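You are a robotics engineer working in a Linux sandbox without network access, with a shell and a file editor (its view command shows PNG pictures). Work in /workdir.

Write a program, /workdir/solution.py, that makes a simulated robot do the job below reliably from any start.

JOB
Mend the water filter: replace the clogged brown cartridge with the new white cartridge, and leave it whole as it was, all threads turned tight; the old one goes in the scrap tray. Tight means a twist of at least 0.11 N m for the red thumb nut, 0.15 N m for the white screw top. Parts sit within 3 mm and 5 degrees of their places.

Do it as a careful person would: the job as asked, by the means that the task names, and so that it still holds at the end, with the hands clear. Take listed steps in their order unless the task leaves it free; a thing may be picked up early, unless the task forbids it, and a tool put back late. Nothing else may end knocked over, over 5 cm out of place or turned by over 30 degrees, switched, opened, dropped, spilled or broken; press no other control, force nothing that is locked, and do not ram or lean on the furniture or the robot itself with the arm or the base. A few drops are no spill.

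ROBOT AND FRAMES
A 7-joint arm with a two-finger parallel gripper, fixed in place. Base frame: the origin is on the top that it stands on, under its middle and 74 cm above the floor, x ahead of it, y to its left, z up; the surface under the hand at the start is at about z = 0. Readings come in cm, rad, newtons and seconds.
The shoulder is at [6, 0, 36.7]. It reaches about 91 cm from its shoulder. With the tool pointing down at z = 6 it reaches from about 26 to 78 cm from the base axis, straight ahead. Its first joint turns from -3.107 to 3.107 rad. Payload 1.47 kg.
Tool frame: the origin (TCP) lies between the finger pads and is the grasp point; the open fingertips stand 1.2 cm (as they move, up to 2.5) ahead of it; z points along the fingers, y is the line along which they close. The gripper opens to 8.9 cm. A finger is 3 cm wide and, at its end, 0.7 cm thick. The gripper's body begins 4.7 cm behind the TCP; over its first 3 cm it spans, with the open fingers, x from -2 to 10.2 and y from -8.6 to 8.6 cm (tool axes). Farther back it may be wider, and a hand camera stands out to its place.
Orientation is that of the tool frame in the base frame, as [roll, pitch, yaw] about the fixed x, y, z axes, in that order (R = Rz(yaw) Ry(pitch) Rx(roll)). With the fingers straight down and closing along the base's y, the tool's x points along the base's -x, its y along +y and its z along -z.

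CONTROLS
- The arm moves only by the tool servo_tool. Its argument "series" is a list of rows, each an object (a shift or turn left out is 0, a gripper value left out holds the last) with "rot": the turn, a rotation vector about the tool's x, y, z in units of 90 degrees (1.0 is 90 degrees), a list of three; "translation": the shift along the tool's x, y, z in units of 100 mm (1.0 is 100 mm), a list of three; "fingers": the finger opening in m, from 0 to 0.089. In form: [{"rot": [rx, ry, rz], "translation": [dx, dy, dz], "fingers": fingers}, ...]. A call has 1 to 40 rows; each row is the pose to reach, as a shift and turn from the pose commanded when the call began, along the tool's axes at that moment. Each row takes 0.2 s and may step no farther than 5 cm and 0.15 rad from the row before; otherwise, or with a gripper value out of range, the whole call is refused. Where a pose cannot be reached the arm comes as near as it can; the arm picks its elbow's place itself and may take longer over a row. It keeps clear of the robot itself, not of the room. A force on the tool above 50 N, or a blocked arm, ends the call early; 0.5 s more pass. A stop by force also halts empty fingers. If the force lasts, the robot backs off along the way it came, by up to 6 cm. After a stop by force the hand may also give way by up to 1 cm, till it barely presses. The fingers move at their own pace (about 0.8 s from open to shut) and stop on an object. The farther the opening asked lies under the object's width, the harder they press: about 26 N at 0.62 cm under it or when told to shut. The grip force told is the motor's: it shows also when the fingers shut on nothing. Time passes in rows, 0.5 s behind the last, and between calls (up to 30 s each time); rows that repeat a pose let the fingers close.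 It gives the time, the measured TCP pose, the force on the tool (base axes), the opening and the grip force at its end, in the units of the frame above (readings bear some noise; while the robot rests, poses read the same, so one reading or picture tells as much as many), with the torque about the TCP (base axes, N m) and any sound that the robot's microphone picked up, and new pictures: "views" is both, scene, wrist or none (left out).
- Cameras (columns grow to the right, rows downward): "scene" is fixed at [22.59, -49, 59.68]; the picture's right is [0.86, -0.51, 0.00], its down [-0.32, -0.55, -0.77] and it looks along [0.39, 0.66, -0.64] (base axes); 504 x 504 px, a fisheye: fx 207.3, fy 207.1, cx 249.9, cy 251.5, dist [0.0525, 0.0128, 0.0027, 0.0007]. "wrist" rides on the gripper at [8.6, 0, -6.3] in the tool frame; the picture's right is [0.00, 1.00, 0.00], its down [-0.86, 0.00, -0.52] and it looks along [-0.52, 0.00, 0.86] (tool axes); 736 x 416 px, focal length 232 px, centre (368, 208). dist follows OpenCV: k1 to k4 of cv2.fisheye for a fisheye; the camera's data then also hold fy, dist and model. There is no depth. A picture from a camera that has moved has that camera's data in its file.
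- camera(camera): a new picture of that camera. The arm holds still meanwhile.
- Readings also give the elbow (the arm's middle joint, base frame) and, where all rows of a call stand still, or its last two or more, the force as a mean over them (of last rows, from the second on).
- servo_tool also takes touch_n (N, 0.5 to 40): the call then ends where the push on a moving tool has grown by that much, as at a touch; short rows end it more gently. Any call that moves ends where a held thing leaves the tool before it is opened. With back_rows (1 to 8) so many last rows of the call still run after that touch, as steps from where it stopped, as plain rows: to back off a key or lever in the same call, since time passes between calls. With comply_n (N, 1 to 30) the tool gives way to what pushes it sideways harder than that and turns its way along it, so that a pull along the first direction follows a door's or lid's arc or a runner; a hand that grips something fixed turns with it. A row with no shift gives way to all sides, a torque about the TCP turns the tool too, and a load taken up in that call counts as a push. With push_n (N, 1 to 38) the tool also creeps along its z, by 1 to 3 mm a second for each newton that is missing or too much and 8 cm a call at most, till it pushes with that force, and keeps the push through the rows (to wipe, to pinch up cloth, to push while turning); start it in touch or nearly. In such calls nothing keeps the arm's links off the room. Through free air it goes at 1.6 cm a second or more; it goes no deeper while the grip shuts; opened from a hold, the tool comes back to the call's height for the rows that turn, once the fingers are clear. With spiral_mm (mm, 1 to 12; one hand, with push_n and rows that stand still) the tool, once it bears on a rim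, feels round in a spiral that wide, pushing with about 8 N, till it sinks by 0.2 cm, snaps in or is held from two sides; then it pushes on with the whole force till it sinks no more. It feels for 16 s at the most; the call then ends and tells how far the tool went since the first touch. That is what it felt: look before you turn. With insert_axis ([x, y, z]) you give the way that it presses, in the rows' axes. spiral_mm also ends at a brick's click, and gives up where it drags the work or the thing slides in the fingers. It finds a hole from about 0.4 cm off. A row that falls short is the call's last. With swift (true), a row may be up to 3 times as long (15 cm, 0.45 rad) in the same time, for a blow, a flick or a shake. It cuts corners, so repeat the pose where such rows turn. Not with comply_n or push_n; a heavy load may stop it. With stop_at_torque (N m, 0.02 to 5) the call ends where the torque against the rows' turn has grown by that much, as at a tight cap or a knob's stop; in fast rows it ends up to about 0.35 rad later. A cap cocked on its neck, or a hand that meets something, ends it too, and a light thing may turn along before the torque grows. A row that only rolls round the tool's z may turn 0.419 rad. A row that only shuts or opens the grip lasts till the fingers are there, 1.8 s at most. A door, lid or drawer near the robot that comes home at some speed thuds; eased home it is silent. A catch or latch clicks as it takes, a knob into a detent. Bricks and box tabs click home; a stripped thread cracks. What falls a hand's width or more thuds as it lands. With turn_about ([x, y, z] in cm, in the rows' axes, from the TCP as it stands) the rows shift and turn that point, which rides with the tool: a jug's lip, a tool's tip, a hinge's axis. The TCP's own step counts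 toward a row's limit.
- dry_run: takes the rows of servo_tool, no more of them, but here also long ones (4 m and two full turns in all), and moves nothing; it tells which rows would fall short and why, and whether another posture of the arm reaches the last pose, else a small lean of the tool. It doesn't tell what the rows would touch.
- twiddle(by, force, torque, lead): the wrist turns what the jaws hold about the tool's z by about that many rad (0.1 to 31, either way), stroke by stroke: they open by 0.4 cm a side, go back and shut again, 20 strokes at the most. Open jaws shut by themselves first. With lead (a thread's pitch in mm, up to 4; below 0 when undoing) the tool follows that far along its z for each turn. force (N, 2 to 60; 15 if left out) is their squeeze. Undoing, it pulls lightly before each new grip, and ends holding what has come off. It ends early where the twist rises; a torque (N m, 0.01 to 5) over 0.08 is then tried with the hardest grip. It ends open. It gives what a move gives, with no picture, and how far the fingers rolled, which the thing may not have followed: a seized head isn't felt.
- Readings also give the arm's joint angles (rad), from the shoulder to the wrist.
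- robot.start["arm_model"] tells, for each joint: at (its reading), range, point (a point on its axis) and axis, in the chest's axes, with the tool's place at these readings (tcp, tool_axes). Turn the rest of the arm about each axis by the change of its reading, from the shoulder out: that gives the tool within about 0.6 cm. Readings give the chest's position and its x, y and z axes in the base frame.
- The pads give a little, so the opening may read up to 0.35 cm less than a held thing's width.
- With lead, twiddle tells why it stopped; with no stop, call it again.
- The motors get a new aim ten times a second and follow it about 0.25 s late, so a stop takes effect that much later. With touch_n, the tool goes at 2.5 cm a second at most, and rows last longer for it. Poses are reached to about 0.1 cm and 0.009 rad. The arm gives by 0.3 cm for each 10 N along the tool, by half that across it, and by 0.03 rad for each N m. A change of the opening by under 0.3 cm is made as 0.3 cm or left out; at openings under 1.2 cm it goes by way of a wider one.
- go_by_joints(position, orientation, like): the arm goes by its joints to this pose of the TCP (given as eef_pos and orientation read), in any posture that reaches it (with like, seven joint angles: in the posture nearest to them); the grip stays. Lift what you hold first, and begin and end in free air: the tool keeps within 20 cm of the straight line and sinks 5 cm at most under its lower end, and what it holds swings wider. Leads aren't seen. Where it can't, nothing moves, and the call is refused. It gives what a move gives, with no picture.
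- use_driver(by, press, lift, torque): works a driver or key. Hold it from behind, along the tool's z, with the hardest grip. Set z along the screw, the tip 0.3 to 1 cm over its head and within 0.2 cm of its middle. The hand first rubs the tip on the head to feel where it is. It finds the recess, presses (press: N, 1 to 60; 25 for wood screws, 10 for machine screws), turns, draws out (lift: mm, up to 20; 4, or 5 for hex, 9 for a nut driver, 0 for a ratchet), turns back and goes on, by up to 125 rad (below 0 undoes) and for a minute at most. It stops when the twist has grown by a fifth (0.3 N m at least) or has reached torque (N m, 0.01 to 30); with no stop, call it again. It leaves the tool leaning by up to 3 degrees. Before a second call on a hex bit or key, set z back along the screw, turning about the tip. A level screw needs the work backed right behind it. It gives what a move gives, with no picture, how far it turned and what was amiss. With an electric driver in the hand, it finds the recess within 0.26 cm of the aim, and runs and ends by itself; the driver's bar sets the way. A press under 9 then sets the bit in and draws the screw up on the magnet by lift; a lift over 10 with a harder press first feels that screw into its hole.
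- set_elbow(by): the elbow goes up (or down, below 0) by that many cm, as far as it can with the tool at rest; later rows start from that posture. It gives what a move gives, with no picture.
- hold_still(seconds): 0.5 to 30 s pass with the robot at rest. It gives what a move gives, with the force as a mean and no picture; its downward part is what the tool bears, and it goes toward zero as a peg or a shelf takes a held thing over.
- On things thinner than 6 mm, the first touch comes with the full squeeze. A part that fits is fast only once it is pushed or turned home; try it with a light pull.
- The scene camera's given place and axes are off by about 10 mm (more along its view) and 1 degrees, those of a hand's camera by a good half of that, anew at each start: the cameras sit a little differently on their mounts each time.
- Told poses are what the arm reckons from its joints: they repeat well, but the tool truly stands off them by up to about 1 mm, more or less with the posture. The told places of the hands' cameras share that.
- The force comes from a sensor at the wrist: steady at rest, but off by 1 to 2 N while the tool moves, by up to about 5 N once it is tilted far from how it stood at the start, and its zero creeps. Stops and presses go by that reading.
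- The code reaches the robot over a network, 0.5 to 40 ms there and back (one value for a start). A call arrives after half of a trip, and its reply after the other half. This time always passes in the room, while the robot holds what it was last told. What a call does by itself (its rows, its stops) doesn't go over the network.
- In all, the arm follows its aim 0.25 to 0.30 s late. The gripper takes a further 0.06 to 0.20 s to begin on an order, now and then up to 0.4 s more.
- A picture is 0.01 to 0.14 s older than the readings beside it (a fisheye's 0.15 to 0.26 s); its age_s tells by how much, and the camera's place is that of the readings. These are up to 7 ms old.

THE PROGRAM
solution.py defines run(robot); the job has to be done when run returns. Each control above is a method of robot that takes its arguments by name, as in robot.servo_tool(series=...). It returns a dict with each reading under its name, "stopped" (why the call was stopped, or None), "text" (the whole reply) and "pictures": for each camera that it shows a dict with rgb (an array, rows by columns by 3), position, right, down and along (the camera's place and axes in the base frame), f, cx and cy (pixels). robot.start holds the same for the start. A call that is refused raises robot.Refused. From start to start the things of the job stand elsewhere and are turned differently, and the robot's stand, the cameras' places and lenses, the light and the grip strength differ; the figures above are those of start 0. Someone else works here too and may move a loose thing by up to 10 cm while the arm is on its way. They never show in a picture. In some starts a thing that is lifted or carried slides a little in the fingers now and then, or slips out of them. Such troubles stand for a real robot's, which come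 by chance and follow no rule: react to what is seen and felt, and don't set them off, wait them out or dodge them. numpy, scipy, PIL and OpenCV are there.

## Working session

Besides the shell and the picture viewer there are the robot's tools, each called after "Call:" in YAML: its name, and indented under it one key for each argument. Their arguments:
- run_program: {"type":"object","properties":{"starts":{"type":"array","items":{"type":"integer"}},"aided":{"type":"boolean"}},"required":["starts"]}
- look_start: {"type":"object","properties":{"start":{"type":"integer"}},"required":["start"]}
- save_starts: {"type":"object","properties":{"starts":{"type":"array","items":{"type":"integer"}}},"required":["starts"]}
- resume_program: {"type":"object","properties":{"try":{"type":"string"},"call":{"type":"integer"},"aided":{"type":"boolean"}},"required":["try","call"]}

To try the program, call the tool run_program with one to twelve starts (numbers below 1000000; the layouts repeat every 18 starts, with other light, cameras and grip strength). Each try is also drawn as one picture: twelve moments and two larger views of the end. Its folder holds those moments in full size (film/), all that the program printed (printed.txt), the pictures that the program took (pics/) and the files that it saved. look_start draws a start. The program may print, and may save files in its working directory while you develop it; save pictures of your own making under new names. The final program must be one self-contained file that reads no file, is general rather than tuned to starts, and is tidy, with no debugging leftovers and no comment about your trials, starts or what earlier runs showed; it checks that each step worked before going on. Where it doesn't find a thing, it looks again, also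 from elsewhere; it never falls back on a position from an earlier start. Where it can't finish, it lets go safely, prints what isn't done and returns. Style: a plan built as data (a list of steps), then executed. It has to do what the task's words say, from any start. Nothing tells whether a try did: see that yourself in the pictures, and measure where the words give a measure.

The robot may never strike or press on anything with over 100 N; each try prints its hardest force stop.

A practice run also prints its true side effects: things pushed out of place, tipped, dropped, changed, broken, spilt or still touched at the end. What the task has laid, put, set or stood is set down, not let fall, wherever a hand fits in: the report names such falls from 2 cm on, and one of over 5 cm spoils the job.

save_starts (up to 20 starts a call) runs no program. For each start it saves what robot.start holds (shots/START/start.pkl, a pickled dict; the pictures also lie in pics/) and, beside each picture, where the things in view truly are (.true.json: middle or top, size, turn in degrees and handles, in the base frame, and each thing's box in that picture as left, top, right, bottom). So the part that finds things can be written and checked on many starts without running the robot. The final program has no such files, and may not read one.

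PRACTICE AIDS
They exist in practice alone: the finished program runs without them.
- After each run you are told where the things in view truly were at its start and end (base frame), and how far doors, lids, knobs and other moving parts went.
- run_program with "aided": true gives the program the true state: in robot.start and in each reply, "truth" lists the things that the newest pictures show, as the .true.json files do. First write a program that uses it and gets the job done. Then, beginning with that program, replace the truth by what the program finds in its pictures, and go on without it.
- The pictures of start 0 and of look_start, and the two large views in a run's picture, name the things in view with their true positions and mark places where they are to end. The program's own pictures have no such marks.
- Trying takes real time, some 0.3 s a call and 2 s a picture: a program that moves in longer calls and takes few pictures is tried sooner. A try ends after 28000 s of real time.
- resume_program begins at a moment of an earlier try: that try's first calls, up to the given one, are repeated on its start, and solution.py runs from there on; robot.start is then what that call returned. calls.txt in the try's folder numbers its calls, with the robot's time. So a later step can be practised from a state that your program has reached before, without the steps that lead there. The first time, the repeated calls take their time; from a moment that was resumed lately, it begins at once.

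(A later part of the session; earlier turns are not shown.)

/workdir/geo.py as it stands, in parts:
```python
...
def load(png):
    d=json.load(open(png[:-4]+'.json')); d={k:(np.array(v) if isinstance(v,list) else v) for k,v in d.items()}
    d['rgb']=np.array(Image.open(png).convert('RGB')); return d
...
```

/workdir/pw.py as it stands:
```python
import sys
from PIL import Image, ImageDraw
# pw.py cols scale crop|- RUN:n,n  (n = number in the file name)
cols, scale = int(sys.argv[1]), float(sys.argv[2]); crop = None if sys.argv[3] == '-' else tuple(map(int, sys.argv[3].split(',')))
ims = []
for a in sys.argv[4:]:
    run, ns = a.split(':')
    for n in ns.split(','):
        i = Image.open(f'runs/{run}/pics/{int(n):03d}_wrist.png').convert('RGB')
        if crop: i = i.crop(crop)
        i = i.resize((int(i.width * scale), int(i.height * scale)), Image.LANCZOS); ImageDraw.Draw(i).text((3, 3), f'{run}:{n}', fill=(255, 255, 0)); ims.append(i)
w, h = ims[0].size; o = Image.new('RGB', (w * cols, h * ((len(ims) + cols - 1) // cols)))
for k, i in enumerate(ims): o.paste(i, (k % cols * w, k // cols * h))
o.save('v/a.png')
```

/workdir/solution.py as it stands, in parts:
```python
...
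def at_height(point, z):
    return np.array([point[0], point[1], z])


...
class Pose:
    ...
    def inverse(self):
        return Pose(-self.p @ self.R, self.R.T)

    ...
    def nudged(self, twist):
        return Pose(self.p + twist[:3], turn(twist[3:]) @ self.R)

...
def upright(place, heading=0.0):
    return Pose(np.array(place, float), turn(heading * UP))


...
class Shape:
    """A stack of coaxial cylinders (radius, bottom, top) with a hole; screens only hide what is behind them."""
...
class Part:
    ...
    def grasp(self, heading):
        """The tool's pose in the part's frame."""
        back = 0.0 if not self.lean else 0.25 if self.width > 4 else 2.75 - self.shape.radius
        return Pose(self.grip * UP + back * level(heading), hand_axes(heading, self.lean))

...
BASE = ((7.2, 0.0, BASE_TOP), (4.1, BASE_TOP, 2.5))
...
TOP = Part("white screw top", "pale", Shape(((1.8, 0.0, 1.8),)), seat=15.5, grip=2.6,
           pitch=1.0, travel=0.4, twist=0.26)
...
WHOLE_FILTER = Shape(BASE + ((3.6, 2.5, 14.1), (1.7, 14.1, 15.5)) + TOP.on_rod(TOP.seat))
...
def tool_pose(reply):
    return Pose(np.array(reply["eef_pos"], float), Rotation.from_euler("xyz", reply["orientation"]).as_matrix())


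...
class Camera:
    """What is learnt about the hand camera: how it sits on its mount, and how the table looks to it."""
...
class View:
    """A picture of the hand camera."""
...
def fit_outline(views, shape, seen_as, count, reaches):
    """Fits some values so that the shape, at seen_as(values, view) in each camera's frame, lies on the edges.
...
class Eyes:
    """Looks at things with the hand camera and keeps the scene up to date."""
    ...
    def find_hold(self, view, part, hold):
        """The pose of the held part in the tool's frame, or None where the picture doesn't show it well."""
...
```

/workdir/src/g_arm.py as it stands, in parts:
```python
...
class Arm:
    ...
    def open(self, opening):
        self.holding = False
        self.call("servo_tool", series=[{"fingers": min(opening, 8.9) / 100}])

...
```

Call:
run_program:
  starts: [124,125,126,127,128,129,130,131,132,133,134,135]

```text
start 124: the program ran to its end; ended at 1273 s after 445 calls; force stops 0; side effects: none; picture: runs/050_start124/film.png
truly, at the start (base frame, cm): water filter base middle [35.0, -38.4, 8.3], turned -81.0 degrees; new white cartridge middle [20.5, -18.2, 2.8], turned 87.0 degrees; blue spacer middle [35.0, -38.4, 6.7], turned -81.0 degrees; carbon block middle [35.0, -38.4, 8.8], turned -81.0 degrees; pressure plate middle [35.0, -38.4, 10.8], turned -81.0 degrees; filter cover middle [35.0, -38.4, 8.9], turned -81.0 degrees; red thumb nut middle [35.0, -38.4, 12.3], turned -81.0 degrees; white screw top middle [35.0, -38.4, 16.4], turned -81.0 degrees; clogged brown cartridge middle [35.0, -38.4, 4.2], turned -81.0 degrees; filter scrap top [20.0, -59.6, 0.4], turned -121.0 degrees; scrap tray middle [20.0, -59.6, 1.5], turned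 -121.0 degrees
truly, at the end (base frame, cm): water filter base middle [35.0, -38.4, 8.3], turned -81.0 degrees; new white cartridge middle [35.0, -38.5, 4.2], turned 24.0 degrees; carbon block middle [35.0, -38.4, 8.8], turned 45.0 degrees; pressure plate middle [35.0, -38.4, 10.8], turned -118.0 degrees; filter cover middle [34.9, -38.4, 8.9], turned -81.0 degrees; red thumb nut middle [35.0, -38.4, 12.3], turned -96.0 degrees; white screw top middle [35.0, -38.4, 16.4], turned -123.0 degrees; clogged brown cartridge middle [20.0, -59.0, 2.4], turned -99.0 degrees; filter scrap top [20.1, -59.7, 0.4], turned -121.0 degrees; water filter leaflet middle [55.6, -34.9, 13.3], turned -89.0 degrees; scrap tray middle [20.1, -59.7, 1.5], turned -121.0 degrees; cartridge board middle [20.0, -15.6, 0.4], turned -82.0 degrees
The filter is mended.

start 125: the program ran to its end; ended at 1253 s after 433 calls; force stops 0; side effects: none; picture: runs/050_start125/film.png
truly, at the start (base frame, cm): water filter base middle [35.7, -35.0, 8.3], turned 41.0 degrees; new white cartridge middle [33.2, -55.4, 2.8], turned 132.0 degrees; carbon block middle [35.7, -35.0, 8.8], turned 41.0 degrees; pressure plate middle [35.7, -35.0, 10.8], turned 41.0 degrees; filter cover middle [35.7, -35.0, 8.9], turned 41.0 degrees; red thumb nut middle [35.7, -35.0, 12.3], turned 41.0 degrees; white screw top middle [35.7, -35.0, 16.4], turned 41.0 degrees; clogged brown cartridge middle [35.7, -35.0, 4.2], turned 41.0 degrees; filter scrap top [33.4, -14.9, 0.4], turned 93.0 degrees; scrap tray middle [33.4, -14.9, 1.5], turned 93.0 degrees
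truly, at the end (base frame, cm): water filter base middle [35.7, -35.0, 8.3], turned 42.0 degrees; new white cartridge middle [35.7, -35.0, 4.2], turned 162.0 degrees; pressure plate middle [35.7, -35.0, 10.8], turned 60.0 degrees; filter cover middle [35.7, -35.1, 8.9], turned 23.0 degrees; red thumb nut middle [35.7, -35.0, 12.3], turned -39.0 degrees; white screw top middle [35.7, -35.0, 16.4], turned 20.0 degrees; clogged brown cartridge middle [33.0, -15.1, 2.4], turned 113.0 degrees; filter scrap top [33.4, -14.9, 0.4], turned 93.0 degrees; water filter leaflet middle [6.2, -37.2, 13.3], turned 92.0 degrees; scrap tray middle [33.4, -14.9, 1.5], turned 93.0 degrees; cartridge board middle [35.3, -60.0, 0.4], turned 87.0 degrees
The filter is mended.

start 126: the program ran to its end; ended at 1245 s after 391 calls; force stops 0; side effects: none; picture: runs/050_start126/film.png
truly, at the start (base frame, cm): water filter base middle [25.7, -40.6, 8.3], turned -84.0 degrees; new white cartridge middle [22.5, -14.0, 2.8], turned -95.0 degrees; carbon block middle [25.7, -40.6, 8.8], turned -84.0 degrees; pressure plate middle [25.7, -40.6, 10.8], turned -84.0 degrees; filter cover middle [25.7, -40.6, 8.9], turned -84.0 degrees; red thumb nut middle [25.7, -40.6, 12.3], turned -84.0 degrees; white screw top middle [25.7, -40.6, 16.4], turned -84.0 degrees; clogged brown cartridge middle [25.7, -40.6, 4.2], turned -84.0 degrees; filter scrap top [25.0, -65.1, 0.4], turned -119.0 degrees; scrap tray middle [25.0, -65.1, 1.5], turned -119.0 degrees; water filter leaflet middle [49.3, -31.3, 13.3], turned -101.0 degrees
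truly, at the end (base frame, cm): water filter base middle [25.6, -40.6, 8.3], turned -84.0 degrees; new white cartridge middle [25.6, -40.7, 4.2], turned -53.0 degrees; carbon block middle [25.6, -40.6, 8.8], turned -48.0 degrees; pressure plate middle [25.6, -40.6, 10.8], turned 6.0 degrees; filter cover middle [25.7, -40.6, 8.9], turned -102.0 degrees; red thumb nut middle [25.6, -40.6, 12.3], turned 177.0 degrees; white screw top middle [25.6, -40.6, 16.4], turned -7.0 degrees; clogged brown cartridge middle [24.9, -65.0, 2.4], turned -119.0 degrees; water filter leaflet middle [49.3, -31.3, 13.3], turned -101.0 degrees; scrap tray middle [25.0, -65.1, 1.5], turned -119.0 degrees; cartridge board middle [23.4, -14.8, 0.4], turned -90.0 degrees
The filter is mended.

start 127: the program ran to its end; ended at 1282 s after 429 calls; force stops 0; side effects: none; picture: runs/050_start127/film.png
truly, at the start (base frame, cm): water filter base middle [18.2, 31.3, 8.3], turned 64.0 degrees; new white cartridge middle [25.6, 11.3, 2.8], turned 3.0 degrees; pressure plate middle [18.2, 31.3, 10.8], turned 64.0 degrees; filter cover middle [18.2, 31.3, 8.9], turned 64.0 degrees; white screw top middle [18.2, 31.3, 16.4], turned 64.0 degrees; filter scrap top [27.1, 52.3, 0.4], turned 84.0 degrees; cartridge board middle [29.2, 12.8, 0.4], turned 87.0 degrees; scrap tray middle [27.1, 52.3, 1.5], turned 84.0 degrees
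truly, at the end (base frame, cm): water filter base middle [18.2, 31.3, 8.3], turned 64.0 degrees; new white cartridge middle [18.3, 31.2, 4.2], turned -22.0 degrees; pressure plate middle [18.1, 31.3, 10.8], turned 45.0 degrees; filter cover middle [18.3, 31.3, 8.9], turned 64.0 degrees; white screw top middle [18.2, 31.3, 16.4], turned -113.0 degrees; clogged brown cartridge middle [27.0, 52.0, 2.4], turned 9.0 degrees; filter scrap top [27.1, 52.4, 0.4], turned 84.0 degrees; water filter leaflet middle [-5.3, 50.3, 13.3], turned 95.0 degrees; cartridge board middle [29.2, 12.8, 0.4], turned 87.0 degrees; scrap tray middle [27.1, 52.4, 1.5], turned 84.0 degrees
screw the thumb nut tight: the red thumb nut was not gripped
The filter is mended.

start 128: the program ran to its end; ended at 1204 s after 387 calls; force stops 0; side effects: none; picture: runs/050_start128/film.png
truly, at the start (base frame, cm): water filter base middle [34.0, -40.7, 8.3], turned -94.0 degrees; new white cartridge middle [24.0, -11.0, 2.6], turned 30.0 degrees; blue spacer middle [34.0, -40.7, 6.7], turned -94.0 degrees; carbon block middle [34.0, -40.7, 8.8], turned -94.0 degrees; pressure plate middle [34.0, -40.7, 10.8], turned -94.0 degrees; filter cover middle [34.0, -40.7, 8.9], turned -94.0 degrees; red thumb nut middle [34.0, -40.7, 12.3], turned -94.0 degrees; white screw top middle [34.0, -40.7, 16.4], turned -94.0 degrees; clogged brown cartridge middle [34.0, -40.7, 4.2], turned -94.0 degrees; filter scrap top [21.4, -65.1, 0.4], turned -101.0 degrees; water filter leaflet middle [55.1, -29.0, 13.3], turned -93.0 degrees; cartridge board middle [21.9, -16.3, 0.4], turned -91.0 degrees
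truly, at the end (base frame, cm): water filter base middle [34.0, -40.7, 8.3], turned -94.0 degrees; new white cartridge middle [34.0, -40.7, 4.2], turned 159.0 degrees; pressure plate middle [33.9, -40.7, 10.8], turned -23.0 degrees; filter cover middle [33.9, -40.8, 8.9], turned -58.0 degrees; white screw top middle [34.0, -40.7, 16.4], turned 100.0 degrees; clogged brown cartridge middle [21.0, -65.0, 2.4], turned -113.0 degrees; filter scrap top [21.4, -65.1, 0.4], turned -101.0 degrees; water filter leaflet middle [55.1, -29.0, 13.3], turned -93.0 degrees; scrap tray middle [21.4, -65.1, 1.5], turned -101.0 degrees; cartridge board middle [21.9, -16.3, 0.4], turned -91.0 degrees
The filter is mended.

start 129: the program ran to its end; ended at 1212 s after 396 calls; force stops 0; side effects: none; picture: runs/050_start129/film.png
truly, at the start (base frame, cm): water filter base middle [30.9, -38.9, 8.3], turned -83.0 degrees; new white cartridge middle [25.2, -11.4, 2.5], turned 170.0 degrees; carbon block middle [30.9, -38.9, 8.8], turned -83.0 degrees; pressure plate middle [30.9, -38.9, 10.8], turned -83.0 degrees; filter cover middle [30.9, -38.9, 8.9], turned -83.0 degrees; red thumb nut middle [30.9, -38.9, 12.3], turned -83.0 degrees; white screw top middle [30.9, -38.9, 16.4], turned -83.0 degrees; clogged brown cartridge middle [30.9, -38.9, 4.2], turned -83.0 degrees; filter scrap top [23.6, -64.3, 0.4], turned -62.0 degrees; water filter leaflet middle [53.4, -26.2, 13.3], turned -95.0 degrees; cartridge board middle [21.2, -17.1, 0.4], turned -96.0 degrees
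truly, at the end (base frame, cm): water filter base middle [30.9, -38.9, 8.3], turned -83.0 degrees; new white cartridge middle [31.0, -38.9, 4.2], turned 121.0 degrees; carbon block middle [30.8, -38.9, 8.8], turned 170.0 degrees; pressure plate middle [30.9, -38.8, 10.8], turned -157.0 degrees; filter cover middle [30.9, -39.0, 8.9], turned -173.0 degrees; white screw top middle [30.9, -38.9, 16.4], turned -129.0 degrees; clogged brown cartridge middle [23.0, -65.0, 2.4], turned -83.0 degrees; filter scrap top [23.6, -64.3, 0.4], turned -62.0 degrees; water filter leaflet middle [53.4, -26.2, 13.3], turned -95.0 degrees; cartridge board middle [21.2, -17.1, 0.4], turned -96.0 degrees; scrap tray middle [23.6, -64.3, 1.5], turned -62.0 degrees
The filter is mended.

start 130: the program ran to its end; ended at 1315 s after 431 calls; force stops 0; side effects: none; picture: runs/050_start130/film.png
truly, at the start (base frame, cm): water filter base middle [30.2, -38.3, 8.3], turned -118.0 degrees; new white cartridge middle [19.0, -20.2, 2.6], turned -75.0 degrees; carbon block middle [30.2, -38.3, 8.8], turned -118.0 degrees; pressure plate middle [30.2, -38.3, 10.8], turned -118.0 degrees; filter cover middle [30.2, -38.3, 8.9], turned -118.0 degrees; red thumb nut middle [30.2, -38.3, 12.3], turned -118.0 degrees; white screw top middle [30.2, -38.3, 16.4], turned -118.0 degrees; clogged brown cartridge middle [30.2, -38.3, 4.2], turned -118.0 degrees; filter scrap top [23.5, -63.4, 0.4], turned -65.0 degrees; cartridge board middle [21.4, -15.0, 0.4], turned -93.0 degrees; water filter leaflet middle [55.2, -32.4, 13.3], turned -85.0 degrees
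truly, at the end (base frame, cm): water filter base middle [30.1, -38.2, 8.3], turned -121.0 degrees; new white cartridge middle [30.1, -38.1, 4.2], turned -39.0 degrees; pressure plate middle [30.1, -38.2, 10.8], turned -116.0 degrees; filter cover middle [30.1, -38.2, 8.9], turned -85.0 degrees; white screw top middle [30.1, -38.2, 16.4], turned -39.0 degrees; clogged brown cartridge middle [24.0, -63.0, 2.4], turned 115.0 degrees; filter scrap top [23.5, -63.4, 0.4], turned -65.0 degrees; water filter leaflet middle [55.2, -32.4, 13.3], turned -85.0 degrees; cartridge board middle [21.4, -15.0, 0.4], turned -93.0 degrees; scrap tray middle [23.5, -63.4, 1.5], turned -65.0 degrees
fit the carbon block: the part slipped out of the fingers
The filter is mended.

start 131: the program ran to its end; ended at 1248 s after 432 calls; force stops 0; side effects: none; picture: runs/050_start131/film.png
truly, at the start (base frame, cm): water filter base middle [30.9, -39.5, 8.3], turned -88.0 degrees; new white cartridge middle [15.9, -12.2, 2.7], turned -8.0 degrees; carbon block middle [30.9, -39.5, 8.8], turned -88.0 degrees; pressure plate middle [30.9, -39.5, 10.8], turned -88.0 degrees; filter cover middle [30.9, -39.5, 8.9], turned -88.0 degrees; red thumb nut middle [30.9, -39.5, 12.3], turned -88.0 degrees; white screw top middle [30.9, -39.5, 16.4], turned -88.0 degrees; clogged brown cartridge middle [30.9, -39.5, 4.2], turned -88.0 degrees; water filter leaflet middle [52.5, -38.2, 13.3], turned -95.0 degrees; cartridge board middle [21.0, -16.5, 0.4], turned -83.0 degrees
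truly, at the end (base frame, cm): water filter base middle [30.9, -39.5, 8.3], turned -88.0 degrees; new white cartridge middle [30.9, -39.5, 4.2], turned -158.0 degrees; carbon block middle [30.9, -39.5, 8.8], turned -88.0 degrees; pressure plate middle [30.9, -39.5, 10.8], turned -178.0 degrees; filter cover middle [31.0, -39.4, 8.9], turned -105.0 degrees; red thumb nut middle [30.9, -39.5, 12.3], turned -109.0 degrees; white screw top middle [30.9, -39.5, 16.4], turned -118.0 degrees; clogged brown cartridge middle [20.1, -61.0, 2.4], turned -88.0 degrees; filter scrap top [21.1, -61.1, 0.4], turned -87.0 degrees; water filter leaflet middle [52.5, -38.2, 13.3], turned -95.0 degrees; scrap tray middle [21.1, -61.1, 1.5], turned -87.0 degrees; cartridge board middle [21.0, -16.5, 0.4], turned -83.0 degrees
The filter is mended.

start 132: the program ran to its end; ended at 1191 s after 375 calls; force stops 0; side effects: none; picture: runs/050_start132/film.png
truly, at the start (base frame, cm): water filter base middle [32.5, 31.3, 8.3], turned 124.0 degrees; new white cartridge middle [32.4, 6.4, 2.8], turned 16.0 degrees; blue spacer middle [32.5, 31.3, 6.7], turned 124.0 degrees; carbon block middle [32.5, 31.3, 8.8], turned 124.0 degrees; pressure plate middle [32.5, 31.3, 10.8], turned 124.0 degrees; filter cover middle [32.5, 31.3, 8.9], turned 124.0 degrees; red thumb nut middle [32.5, 31.3, 12.3], turned 124.0 degrees; white screw top middle [32.5, 31.3, 16.4], turned 124.0 degrees; clogged brown cartridge middle [32.5, 31.3, 4.2], turned 124.0 degrees; filter scrap top [27.9, 59.4, 0.4], turned 108.0 degrees; water filter leaflet middle [0.1, 43.5, 13.3], turned 110.0 degrees
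truly, at the end (base frame, cm): water filter base middle [32.5, 31.2, 8.3], turned 123.0 degrees; new white cartridge middle [32.6, 31.2, 4.2], turned 34.0 degrees; carbon block middle [32.6, 31.2, 8.8], turned -57.0 degrees; pressure plate middle [32.6, 31.3, 10.8], turned 87.0 degrees; filter cover middle [32.6, 31.2, 8.9], turned 142.0 degrees; red thumb nut middle [32.5, 31.2, 12.3], turned -159.0 degrees; white screw top middle [32.5, 31.2, 16.4], turned -155.0 degrees; clogged brown cartridge middle [28.1, 59.0, 2.4], turned 33.0 degrees; cartridge board middle [27.9, 9.2, 0.4], turned 98.0 degrees; water filter leaflet middle [0.1, 43.5, 13.3], turned 110.0 degrees; scrap tray middle [27.9, 59.4, 1.5], turned 108.0 degrees
The filter is mended.

start 133: the program ran to its end; ended at 1330 s after 512 calls; force stops 0; side effects: none; picture: runs/050_start133/film.png
truly, at the start (base frame, cm): water filter base middle [27.5, -43.9, 8.3], turned -95.0 degrees; new white cartridge middle [24.6, -21.4, 2.8], turned -105.0 degrees; carbon block middle [27.5, -43.9, 8.8], turned -95.0 degrees; pressure plate middle [27.5, -43.9, 10.8], turned -95.0 degrees; filter cover middle [27.5, -43.9, 8.9], turned -95.0 degrees; red thumb nut middle [27.5, -43.9, 12.3], turned -95.0 degrees; white screw top middle [27.5, -43.9, 16.4], turned -95.0 degrees; clogged brown cartridge middle [27.5, -43.9, 4.2], turned -95.0 degrees; filter scrap top [25.1, -68.7, 0.4], turned -103.0 degrees; cartridge board middle [21.2, -25.2, 0.4], turned -86.0 degrees
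truly, at the end (base frame, cm): water filter base middle [27.5, -43.9, 8.3], turned -95.0 degrees; new white cartridge middle [27.6, -43.9, 4.2], turned -48.0 degrees; carbon block middle [27.5, -44.0, 8.8], turned -3.0 degrees; pressure plate middle [27.6, -43.9, 10.8], turned -170.0 degrees; filter cover middle [27.5, -44.0, 8.9], turned -133.0 degrees; red thumb nut middle [27.5, -43.9, 12.3], turned 95.0 degrees; white screw top middle [27.5, -43.9, 16.4], turned -123.0 degrees; clogged brown cartridge middle [24.7, -69.0, 2.4], turned -128.0 degrees; filter scrap top [25.1, -68.7, 0.4], turned -103.0 degrees; water filter leaflet middle [53.1, -46.6, 13.3], turned -79.0 degrees; cartridge board middle [21.2, -25.2, 0.4], turned -86.0 degrees; scrap tray middle [25.1, -68.7, 1.5], turned -103.0 degrees
fit the carbon block: the carbon block does not go down the rod
The filter is mended.

start 134: the program ran to its end; ended at 2239 s after 763 calls; force stops 0; side effects: none; picture: runs/050_start134/film.png
truly, at the start (base frame, cm): water filter base middle [28.8, 34.6, 8.3], turned 68.0 degrees; new white cartridge middle [31.4, 10.0, 2.8], turned -44.0 degrees; carbon block middle [28.8, 34.6, 8.8], turned 68.0 degrees; pressure plate middle [28.8, 34.6, 10.8], turned 68.0 degrees; filter cover middle [28.8, 34.6, 8.9], turned 68.0 degrees; red thumb nut middle [28.8, 34.6, 12.3], turned 68.0 degrees; white screw top middle [28.8, 34.6, 16.4], turned 68.0 degrees; clogged brown cartridge middle [28.8, 34.6, 4.2], turned 68.0 degrees; filter scrap top [27.4, 55.4, 0.4], turned 83.0 degrees; cartridge board middle [29.3, 11.5, 0.4], turned 75.0 degrees; scrap tray middle [27.4, 55.4, 1.5], turned 83.0 degrees
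truly, at the end (base frame, cm): water filter base middle [28.8, 34.6, 8.3], turned 68.0 degrees; new white cartridge middle [28.8, 34.7, 4.2], turned 21.0 degrees; carbon block middle [28.9, 34.6, 8.8], turned 179.0 degrees; pressure plate middle [28.8, 34.6, 10.8], turned 166.0 degrees; filter cover middle [28.9, 34.6, 8.9], turned 121.0 degrees; red thumb nut middle [28.8, 34.6, 12.3], turned 27.0 degrees; white screw top middle [28.8, 34.6, 16.4], turned 137.0 degrees; clogged brown cartridge middle [29.2, 55.0, 2.4], turned -142.0 degrees; filter scrap top [27.8, 55.6, 0.4], turned 83.0 degrees; scrap tray middle [27.8, 55.6, 1.5], turned 83.0 degrees; cartridge board middle [29.3, 11.5, 0.4], turned 75.0 degrees
fit the carbon block: the part slipped out of the fingers
fit the carbon block: the part slipped out of the fingers
screw the top tight: the part slipped out of the fingers
screw the top tight: the part slipped out of the fingers
The filter is mended.

start 135: the program ran to its end; ended at 1217 s after 393 calls; force stops 0; side effects: none; picture: runs/050_start135/film.png
truly, at the start (base frame, cm): water filter base middle [17.2, 34.9, 8.3], turned 38.0 degrees; new white cartridge middle [25.7, 11.2, 2.8], turned -125.0 degrees; carbon block middle [17.2, 34.9, 8.8], turned 38.0 degrees; pressure plate middle [17.2, 34.9, 10.8], turned 38.0 degrees; filter cover middle [17.2, 34.9, 8.9], turned 38.0 degrees; red thumb nut middle [17.2, 34.9, 12.3], turned 38.0 degrees; white screw top middle [17.2, 34.9, 16.4], turned 38.0 degrees; clogged brown cartridge middle [17.2, 34.9, 4.2], turned 38.0 degrees; filter scrap top [25.4, 64.3, 0.4], turned 93.0 degrees; water filter leaflet middle [-6.3, 48.3, 13.3], turned 89.0 degrees
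truly, at the end (base frame, cm): water filter base middle [17.2, 34.9, 8.3], turned 37.0 degrees; new white cartridge middle [17.2, 35.0, 4.2], turned -58.0 degrees; carbon block middle [17.1, 35.0, 8.8], turned 38.0 degrees; pressure plate middle [17.2, 34.9, 10.8], turned 19.0 degrees; filter cover middle [17.1, 34.9, 8.9], turned 35.0 degrees; red thumb nut middle [17.2, 34.9, 12.3], turned -51.0 degrees; white screw top middle [17.2, 34.9, 16.4], turned 166.0 degrees; clogged brown cartridge middle [25.0, 64.0, 2.4], turned -87.0 degrees; filter scrap top [25.4, 64.3, 0.4], turned 93.0 degrees; water filter leaflet middle [-6.3, 48.3, 13.3], turned 89.0 degrees; cartridge board middle [28.8, 14.0, 0.4], turned 100.0 degrees
The filter is mended.
```

```bash
cd /workdir; A=""; for s in 124 125 126 127 128 129 130 131 132 133 134 135; do python3 - <<EOF
import json,glob,numpy as np
fs=sorted(glob.glob('runs/050_start$s/pics/*_wrist.json'))
# picture taken with the cover in hand is 2 after the last low picture at the rod
rows=[(int(f.split('/')[-1][:3]), json.load(open(f))['position']) for f in fs]
print($s, [(n, round(p[2])) for n,p in rows[-14:]])
EOF
done
```

```text
124 [(416, 21), (420, 21), (423, 21), (427, 28), (431, 31), (440, 36), (449, 36), (452, 17), (460, 28), (470, 25), (474, 25), (477, 25), (481, 25), (485, 28)]
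125 [(402, 21), (406, 20), (409, 21), (413, 28), (416, 31), (427, 36), (435, 36), (438, 17), (447, 28), (457, 25), (461, 25), (465, 25), (468, 25), (472, 28)]
126 [(354, 21), (358, 21), (362, 21), (365, 21), (369, 28), (373, 31), (382, 36), (391, 36), (394, 17), (403, 28), (419, 25), (423, 25), (427, 25), (431, 28)]
127 [(402, 21), (406, 21), (409, 21), (413, 28), (416, 31), (425, 36), (433, 36), (436, 17), (444, 28), (454, 25), (458, 25), (461, 25), (465, 24), (469, 28)]
128 [(349, 21), (353, 21), (356, 21), (360, 28), (365, 31), (375, 36), (383, 36), (388, 17), (399, 28), (410, 25), (414, 25), (417, 24), (421, 24), (425, 28)]
129 [(359, 21), (363, 21), (366, 21), (370, 28), (374, 31), (383, 36), (392, 36), (396, 17), (405, 28), (420, 25), (424, 25), (427, 24), (431, 24), (435, 28)]
130 [(399, 21), (402, 20), (406, 21), (410, 28), (413, 31), (423, 36), (435, 36), (438, 17), (447, 28), (456, 25), (460, 25), (463, 25), (467, 24), (471, 28)]
131 [(395, 21), (399, 21), (402, 21), (406, 28), (411, 31), (420, 36), (429, 36), (433, 17), (442, 28), (457, 25), (461, 25), (464, 25), (468, 24), (472, 28)]
132 [(342, 21), (346, 21), (349, 21), (353, 28), (357, 31), (367, 36), (375, 36), (378, 17), (387, 28), (397, 25), (401, 25), (404, 24), (408, 25), (412, 28)]
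133 [(477, 21), (481, 21), (485, 21), (489, 28), (492, 31), (503, 36), (511, 36), (514, 17), (524, 28), (539, 25), (543, 25), (546, 25), (550, 25), (554, 28)]
134 [(729, 16), (744, 17), (747, 41), (749, 41), (754, 41), (756, 17), (759, 17), (778, 17), (787, 28), (797, 25), (801, 25), (804, 24), (807, 24), (811, 28)]
135 [(364, 21), (368, 20), (371, 21), (375, 28), (378, 31), (387, 36), (396, 36), (399, 17), (407, 28), (417, 25), (421, 25), (424, 24), (428, 24), (432, 28)]
```

View /workdir/runs/050_start134/film.png

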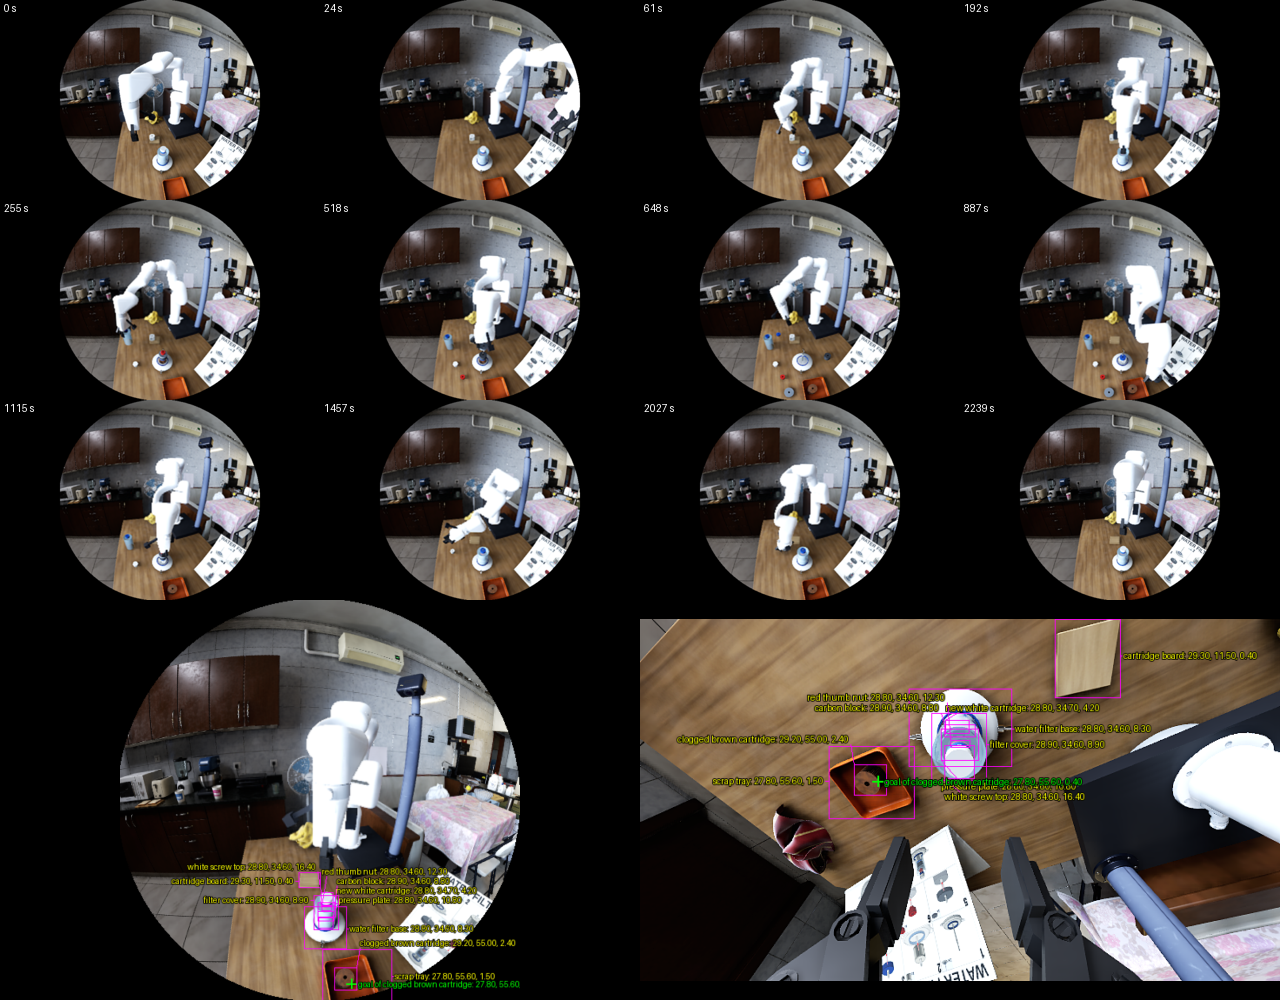

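```bash
cd /workdir; python3 - <<'EOF'
import json,glob,numpy as np
from PIL import Image, ImageDraw
base={124:(35,-38.4),125:(35.7,-35),126:(25.6,-40.6),127:(18.2,31.3),128:(34,-40.7),129:(30.9,-38.9),130:(30.1,-38.2),131:(30.9,-39.5),132:(32.5,31.2),133:(27.5,-43.9),134:(28.8,34.6),135:(17.2,34.9)}
o=Image.new('RGB',(6*220,2*300))
for k,(s,b) in enumerate(base.items()):
    fs=sorted(glob.glob(f'runs/050_start{s}/pics/*_wrist.json'))
    ds=[json.load(open(f)) for f in fs]
    # last picture with cover in hand over the rod is at z~36 twice; take the first of the two
    idx=[i for i,d in enumerate(ds) if 35<d['position'][2]<37.5 and i>len(ds)*0.45 and np.hypot(d['position'][0]-b[0],d['position'][1]-b[1])<11]
    i=idx[-2]-2
    d=ds[i]; P=np.array([*b,7.0])-d['position']
    z=P@d['along']; u=d['cx']+d['f']*(P@d['right'])/z; v=d['cy']+d['f']*(P@d['down'])/z
    im=Image.open(fs[i].replace('.json','.png')).convert('RGB').crop((int(u-66),int(v-70),int(u+66),int(v+110))).resize((220,300),Image.LANCZOS)
    ImageDraw.Draw(im).text((3,3),f'{s}:{fs[i][-14:-11]}',fill=(255,255,0)); o.paste(im,(k%6*220,k//6*300))
o.save('v/b.png')
fs=sorted(glob.glob('runs/050_start134/pics/*_wrist.json'))
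print([(int(f.split('/')[-1][:3]), np.round(json.load(open(f))['position']).astype(int).tolist()) for f in fs if int(f.split('/')[-1][:3])>505])
EOF
```

```text
[(508, [38, 35, 21]), (512, [37, 34, 20]), (515, [37, 32, 21]), (519, [37, 32, 28]), (522, [45, 5, 31]), (531, [32, 26, 36]), (539, [32, 26, 36]), (543, [50, 25, 17]), (552, [34, 28, 28]), (556, [46, 36, 19]), (561, [43, 46, 19]), (566, [50, 26, 19]), (568, [52, 20, 19]), (575, [53, 44, 19]), (586, [53, 30, 41]), (589, [44, 21, 41]), (594, [56, 17, 41]), (596, [59, 21, 18]), (602, [45, 21, 13]), (617, [57, 28, 41]), (620, [47, 20, 41]), (625, [59, 15, 41]), (629, [54, 27, 17]), (632, [43, 26, 17]), (729, [45, 9, 16]), (744, [45, 27, 17]), (747, [41, 28, 41]), (749, [33, 19, 41]), (754, [46, 16, 41]), (756, [45, 15, 17]), (759, [46, 26, 17]), (778, [4, 37, 17]), (787, [22, 40, 28]), (797, [22, 40, 25]), (801, [36, 30, 25]), (804, [36, 29, 24]), (807, [37, 31, 24]), (811, [36, 31, 28])]
```

View /workdir/v/b.png

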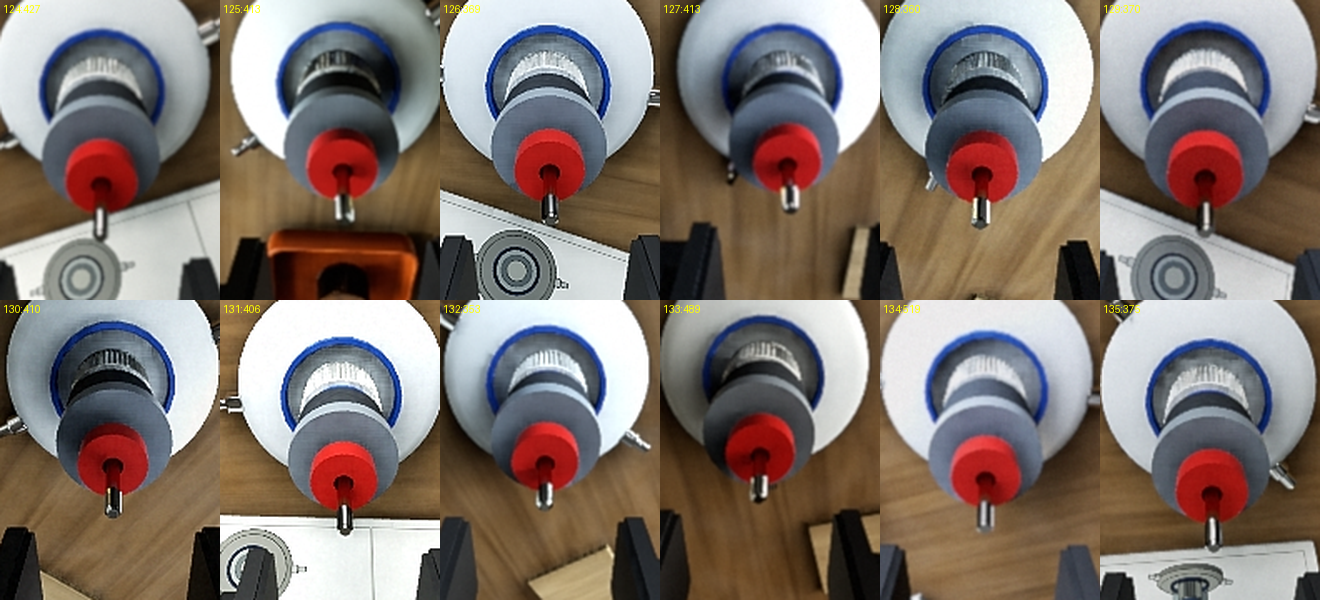

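```bash
cd /workdir; awk '$2>1380 && $2<2080 {printf "%s %s %s; ", $1, $2, substr($4,1,2)}' runs/050_start134/calls.txt; echo; python3 pw.py 3 0.6 - 050_start134:552,556,561,568,575,602,629,632,729,744,756,778
```

```text
540 1381.1 se; 541 1381.9 se; 542 1383.7 go; 543 1385.5 go; 544 1387.2 go; 545 1388.0 se; 546 1390.1 go; 547 1392.1 go; 548 1392.9 se; 549 1394.9 go; 550 1396.9 go; 551 1398.8 go; 552 1400.8 go; 553 1401.6 se; 554 1403.4 go; 555 1404.2 se; 556 1406.2 se; 557 1408.0 go; 558 1409.7 go; 559 1411.4 go; 560 1413.4 se; 561 1414.2 se; 562 1416.4 go; 563 1418.1 go; 564 1421.5 se; 565 1423.4 se; 566 1424.2 se; 567 1425.8 se; 568 1457.3 se; 569 1458.5 se; 570 1459.5 se; 571 1460.3 se; 572 1461.3 se; 573 1462.9 go; 574 1464.4 go; 575 1465.2 se; 576 1467.3 go; 577 1469.3 go; 578 1470.1 se; 579 1472.0 go; 580 1473.9 go; 581 1475.7 go; 582 1477.5 go; 583 1478.3 se; 584 1480.2 go; 585 1481.8 go; 586 1482.6 se; 587 1483.4 se; 588 1485.2 go; 589 1486.9 go; 590 1487.7 se; 591 1490.5 se; 592 1492.5 go; 593 1494.3 go; 594 1496.1 go; 595 1498.5 se; 596 1501.9 se; 597 1503.8 se; 598 1504.6 se; 599 1506.2 se; 600 1538.8 se; 601 1540.8 go; 602 1924.0 go; 603 1925.8 go; 604 1927.8 se; 605 1932.8 se; 606 1934.0 se; 607 1935.3 se; 608 1936.1 se; 609 1937.7 go; 610 1938.5 se; 611 1940.8 go; 612 1944.3 se; 613 1946.3 se; 614 1947.0 se; 615 1948.6 se; 616 1979.6 se; 617 1981.6 go; 618 1983.4 go; 619 1984.4 se; 620 1989.4 se; 621 1990.6 se; 622 1991.8 se; 623 1992.6 se; 624 1994.9 go; 625 1995.6 se; 626 1997.3 go; 627 1998.8 go; 628 1999.6 se; 629 2001.5 go; 630 2002.3 se; 631 2004.3 go; 632 2006.3 go; 633 2008.3 go; 634 2010.3 go; 635 2011.1 se; 636 2013.0 go; 637 2013.7 se; 638 2015.6 go; 639 2017.4 go; 640 2018.2 se; 641 2020.4 go; 642 2022.2 go; 643 2023.9 go; 644 2027.3 se; 645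 2029.0 se; 646 2029.8 se; 647 2031.4 se; 648 2063.2 se; 649 2065.2 go; 650 2067.2 go; 651 2069.2 go; 652 2071.8 se; 653 2076.8 se; 654 2078.8 se; 
```

View /workdir/v/a.png

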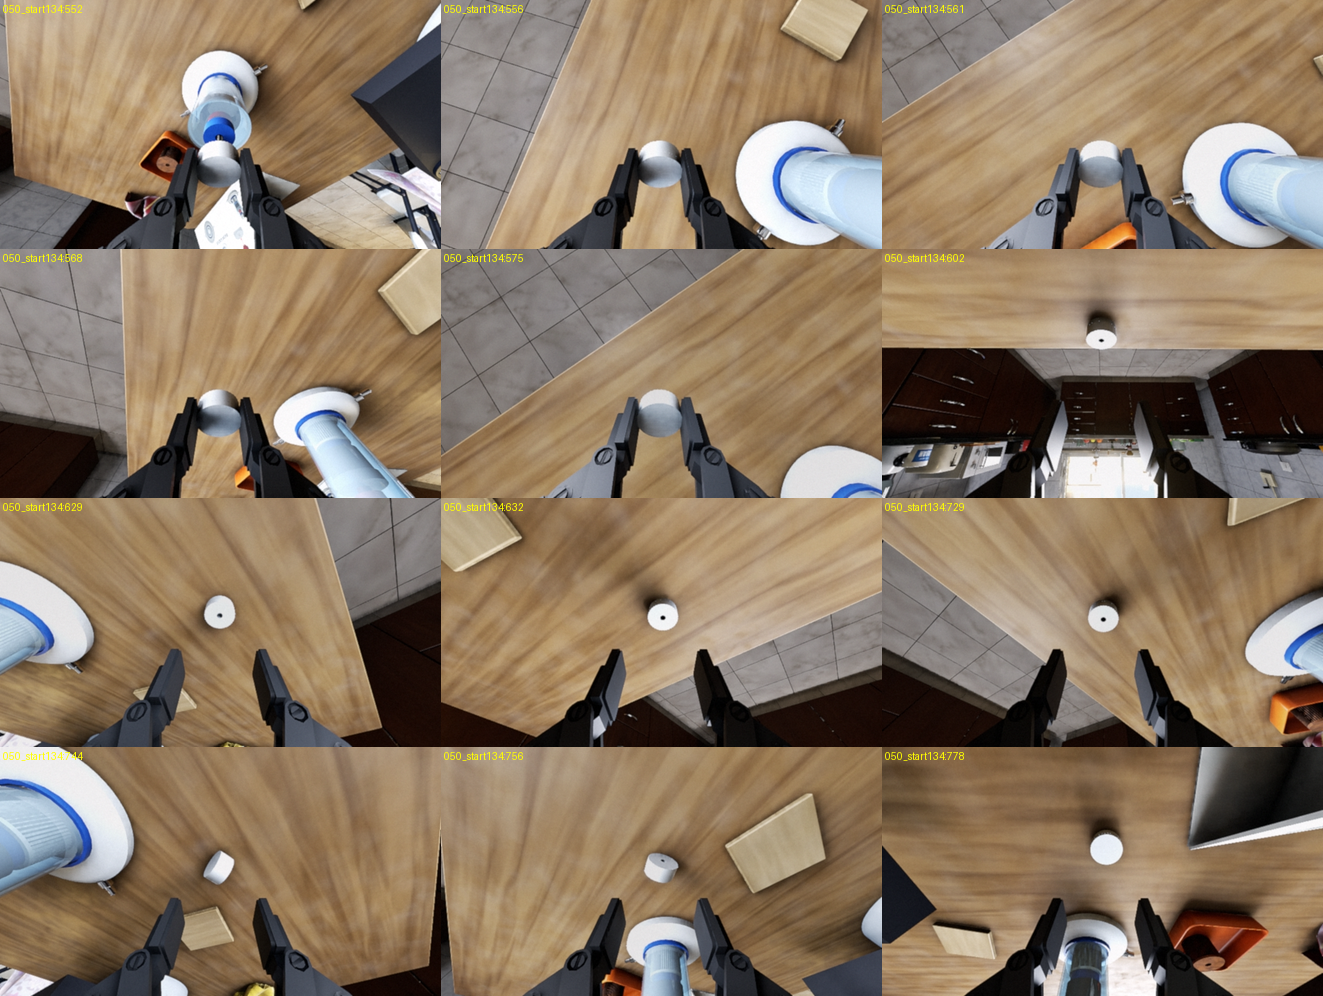

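```bash
cd /workdir; python3 pw.py 6 1.8 308,210,428,340 050_start134:552,556,561,566,568,575 050_start124:460 050_start125:447 050_start126:403 050_start127:444 050_start128:399 050_start134:787
```

```text
(no output)
```

View /workdir/v/a.png

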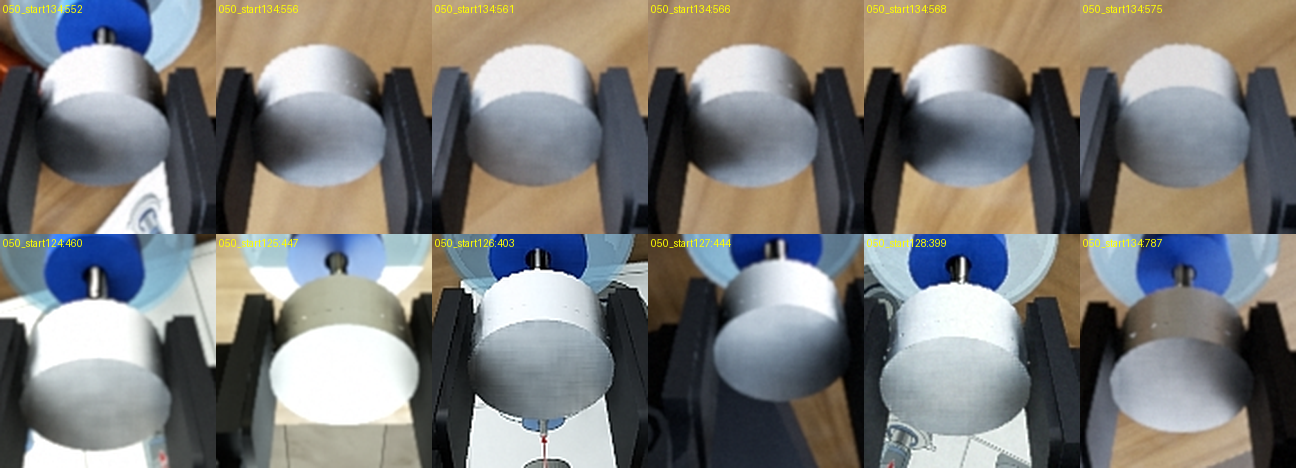

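Call:
save_starts:
  starts: [134]

```text
shots/134: start.pkl, pics/000_scene.true.json, pics/000_wrist.true.json
```

```bash
cd /workdir; awk '$1>=498 && $1<=541 {printf "%s %s %s; ", $1, $2, substr($4,1,2)}' runs/050_start134/calls.txt; echo; ls runs/050_start134/pics | grep wrist.png | head -20 | tr '\n' ' '; ls *.py | tr '\n' ' '
```

```text
498 1282.2 se; 499 1284.0 se; 500 1284.8 se; 501 1286.0 se; 502 1288.0 go; 503 1288.8 se; 504 1290.0 go; 505 1293.3 se; 506 1294.5 se; 507 1295.3 se; 508 1296.9 se; 509 1298.8 se; 510 1300.9 go; 511 1301.7 se; 512 1303.3 se; 513 1305.2 se; 514 1310.4 go; 515 1312.8 se; 516 1313.6 se; 517 1314.6 se; 518 1317.6 se; 519 1318.6 se; 520 1323.2 go; 521 1323.9 se; 522 1324.9 se; 523 1328.0 se; 524 1329.0 se; 525 1336.0 go; 526 1336.8 se; 527 1338.8 se; 528 1339.6 se; 529 1342.4 se; 530 1343.2 se; 531 1346.2 se; 532 1347.4 se; 533 1358.9 go; 534 1359.7 se; 535 1360.8 se; 536 1363.8 se; 537 1365.0 se; 538 1378.4 go; 539 1379.6 se; 540 1381.1 se; 541 1381.9 se; 
000_wrist.png 003_wrist.png 006_wrist.png 008_wrist.png 010_wrist.png 013_wrist.png 020_wrist.png 023_wrist.png 027_wrist.png 035_wrist.png 039_wrist.png 041_wrist.png 043_wrist.png 047_wrist.png 050_wrist.png 052_wrist.png 058_wrist.png 064_wrist.png 068_wrist.png 075_wrist.png clean_043.py dev.py devlog.py e1.py e10.py e2.py e3.py e4.py e5.py e6.py e7.py e8.py e9.py ed.py geo.py inject.py lib0.py multi.py pv.py pw.py sheet.py solution.py st1.py st2.py st3.py st4.py st5.py st6.py t1.py t10.py t11.py t12.py t13.py t14.py t15.py t16.py t17.py t18.py t19.py t2.py t20.py t21.py t22.py t23.py t24.py t25.py t3.py t4.py t5.py t6.py t7.py t8.py t9.py x1.py x10.py x2.py x3.py x4.py x5.py x6.py x7.py x8.py x9.py x_head.py 
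```

```bash
cd /workdir; cat > t26.py <<'EOF'
import json,glob,pickle,sys,numpy as np
from PIL import Image
from solution import *
np.set_printoptions(precision=2, suppress=True)
st=pickle.load(open('shots/134/start.pkl','rb'))
p=st['pictures']['wrist']
mount=tool_pose(st).inverse()@Pose(np.array(p['position'],float),np.column_stack([p[a] for a in('right','down','along')]))
cam=Camera()
def view(n,opening):
    d=json.load(open(f'runs/050_start134/pics/{n:03d}_wrist.json')); d['rgb']=np.array(Image.open(f'runs/050_start134/pics/{n:03d}_wrist.png').convert('RGB'))
    tool=Pose(np.array(d['position'],float),np.column_stack([d[a] for a in('right','down','along')]))@mount.inverse()
    return View({'pictures':{'wrist':d},'eef_pos':tool.p,'orientation':Rotation.from_matrix(tool.R).as_euler('xyz'),'gripper_width':opening},cam)
ns=sorted(int(f.split('/')[-1][:3]) for f in glob.glob('runs/050_start134/pics/*_wrist.json'))
views=[view(n,8.88) for n in ns[7:14]]
print([v.tool.p for v in views])
place=np.array([28.8,34.6,0])
for shape, reaches in ((Shape(BASE), (16, 10, 6)), (WHOLE_FILTER, (8, 5, 3, 2, 1.5))):
    def seen_as(values, view):
        error = cam.error.nudged(values[2:] * [0.5, 0.5, 0.5, 0.01, 0.01, 0.01])
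        return (view.told @ error).inverse() @ upright(place + at_height(values, 0))
    values, support = fit_outline(views, shape, seen_as, 8, reaches)
    cam.error = cam.error.nudged(values[2:] * [0.5, 0.5, 0.5, 0.01, 0.01, 0.01]); place = place + at_height(values, 0)
print(place,support,cam.error.p)
import solution
fp=solution.fit_pose
def logged(views,shape,guess,*a):
    pose,s=fp(views,shape,guess,*a); e=TOP.grasp(0)@views[0].tool.inverse()@pose
    print('    fit',e.p,round(float(np.degrees(np.arcsin(e.R[0,2]))),1),round(s,2)); return pose,s
solution.fit_pose=logged
hold=TOP.grasp(0).inverse()
for n in (552,556,561,566,568,575,787):
    if n==787: hold=TOP.grasp(0).inverse()
    v=view(n,3.5); out=Eyes.find_hold(None,v,TOP,hold)
    e=TOP.grasp(0)@out if out else None
    print(n,v.tool.p,'lean',round(float(np.degrees(np.arcsin(v.tool.R[2,0]))),1),None if e is None else (e.p,round(float(np.degrees(np.arcsin(e.R[0,2]))),1)))
    hold=out or hold
EOF
python3 t26.py
```

```text
[array([28.79, 34.48, 26.98]), array([28.81, 34.47, 26.97]), array([28.81, 34.52, 26.98]), array([28.78, 34.49, 26.99]), array([28.78, 34.47, 21.53]), array([30.14, 28.63, 28.02]), array([36.9 , 28.75, 27.05])]
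[28.84 34.7   0.  ] 0.9026160836219788 [ 0.19 -0.33  0.3 ]
    fit [ 0.53 -0.04  0.37] 4.0 0.64
    fit [-0.44  0.01 -0.46] 37.0 0.82
    fit [-0.41 -0.01 -0.44] 36.9 0.9
    fit [-0.42 -0.01 -0.44] 37.0 0.92
552 [28.92 34.68 21.23] lean -0.3 (array([-0.42, -0.01, -0.44]), 37.0)
    fit [-0.14 -0.01 -0.39] 30.5 0.65
    fit [-0.44 -0.01 -0.42] 37.5 0.93
    fit [-0.45 -0.01 -0.43] 37.2 0.93
    fit [-0.19 -0.   -0.39] 31.6 0.7
556 [45.53 38.39  8.7 ] lean 37.1 (array([-0.44, -0.01, -0.42]), 37.5)
    fit [-0.15 -0.01 -0.39] 30.8 0.68
    fit [-0.15 -0.01 -0.39] 30.8 0.68
    fit [-0.42 -0.02 -0.41] 37.3 0.95
    fit [-0.47 -0.03 -0.44] 37.8 0.92
561 [40.78 47.9   8.7 ] lean 37.4 (array([-0.42, -0.02, -0.41]), 37.3)
    fit [-0.37 -0.01 -0.39] 36.5 0.95
    fit [-0.44  0.   -0.42] 37.2 0.94
    fit [-0.18 -0.   -0.37] 31.9 0.7
    fit [-0.44  0.   -0.42] 37.2 0.94
566 [49.55 28.45  8.76] lean 37.3 (array([-0.37, -0.01, -0.39]), 36.5)
    fit [-0.43  0.   -0.44] 36.6 0.87
    fit [-0.44  0.   -0.42] 37.3 0.97
    fit [-0.48  0.01 -0.45] 37.7 0.88
    fit [-0.45  0.   -0.43] 37.3 0.96
568 [49.56 28.54 12.71] lean -0.2 (array([-0.44,  0.  , -0.42]), 37.3)
    fit [-0.42 -0.02 -0.35] 37.9 0.97
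    fit [-0.39 -0.03 -0.34] 37.6 0.96
    fit [-0.38 -0.02 -0.36] 37.0 0.96
    fit [-0.37 -0.02 -0.35] 37.0 0.97
575 [50.87 45.78  8.63] lean 36.8 (array([-0.42, -0.02, -0.35]), 37.9)
    fit [-0.02 -0.01 -0.12] -0.3 0.97
    fit [-0.47 -0.02 -0.12] 38.0 0.81
    fit [-0.46 -0.04 -0.1 ] 38.1 0.91
    fit [-0.46 -0.04 -0.1 ] 38.4 0.92
787 [28.82 34.76 21.19] lean -0.4 (array([-0.02, -0.01, -0.12]), -0.3)
```

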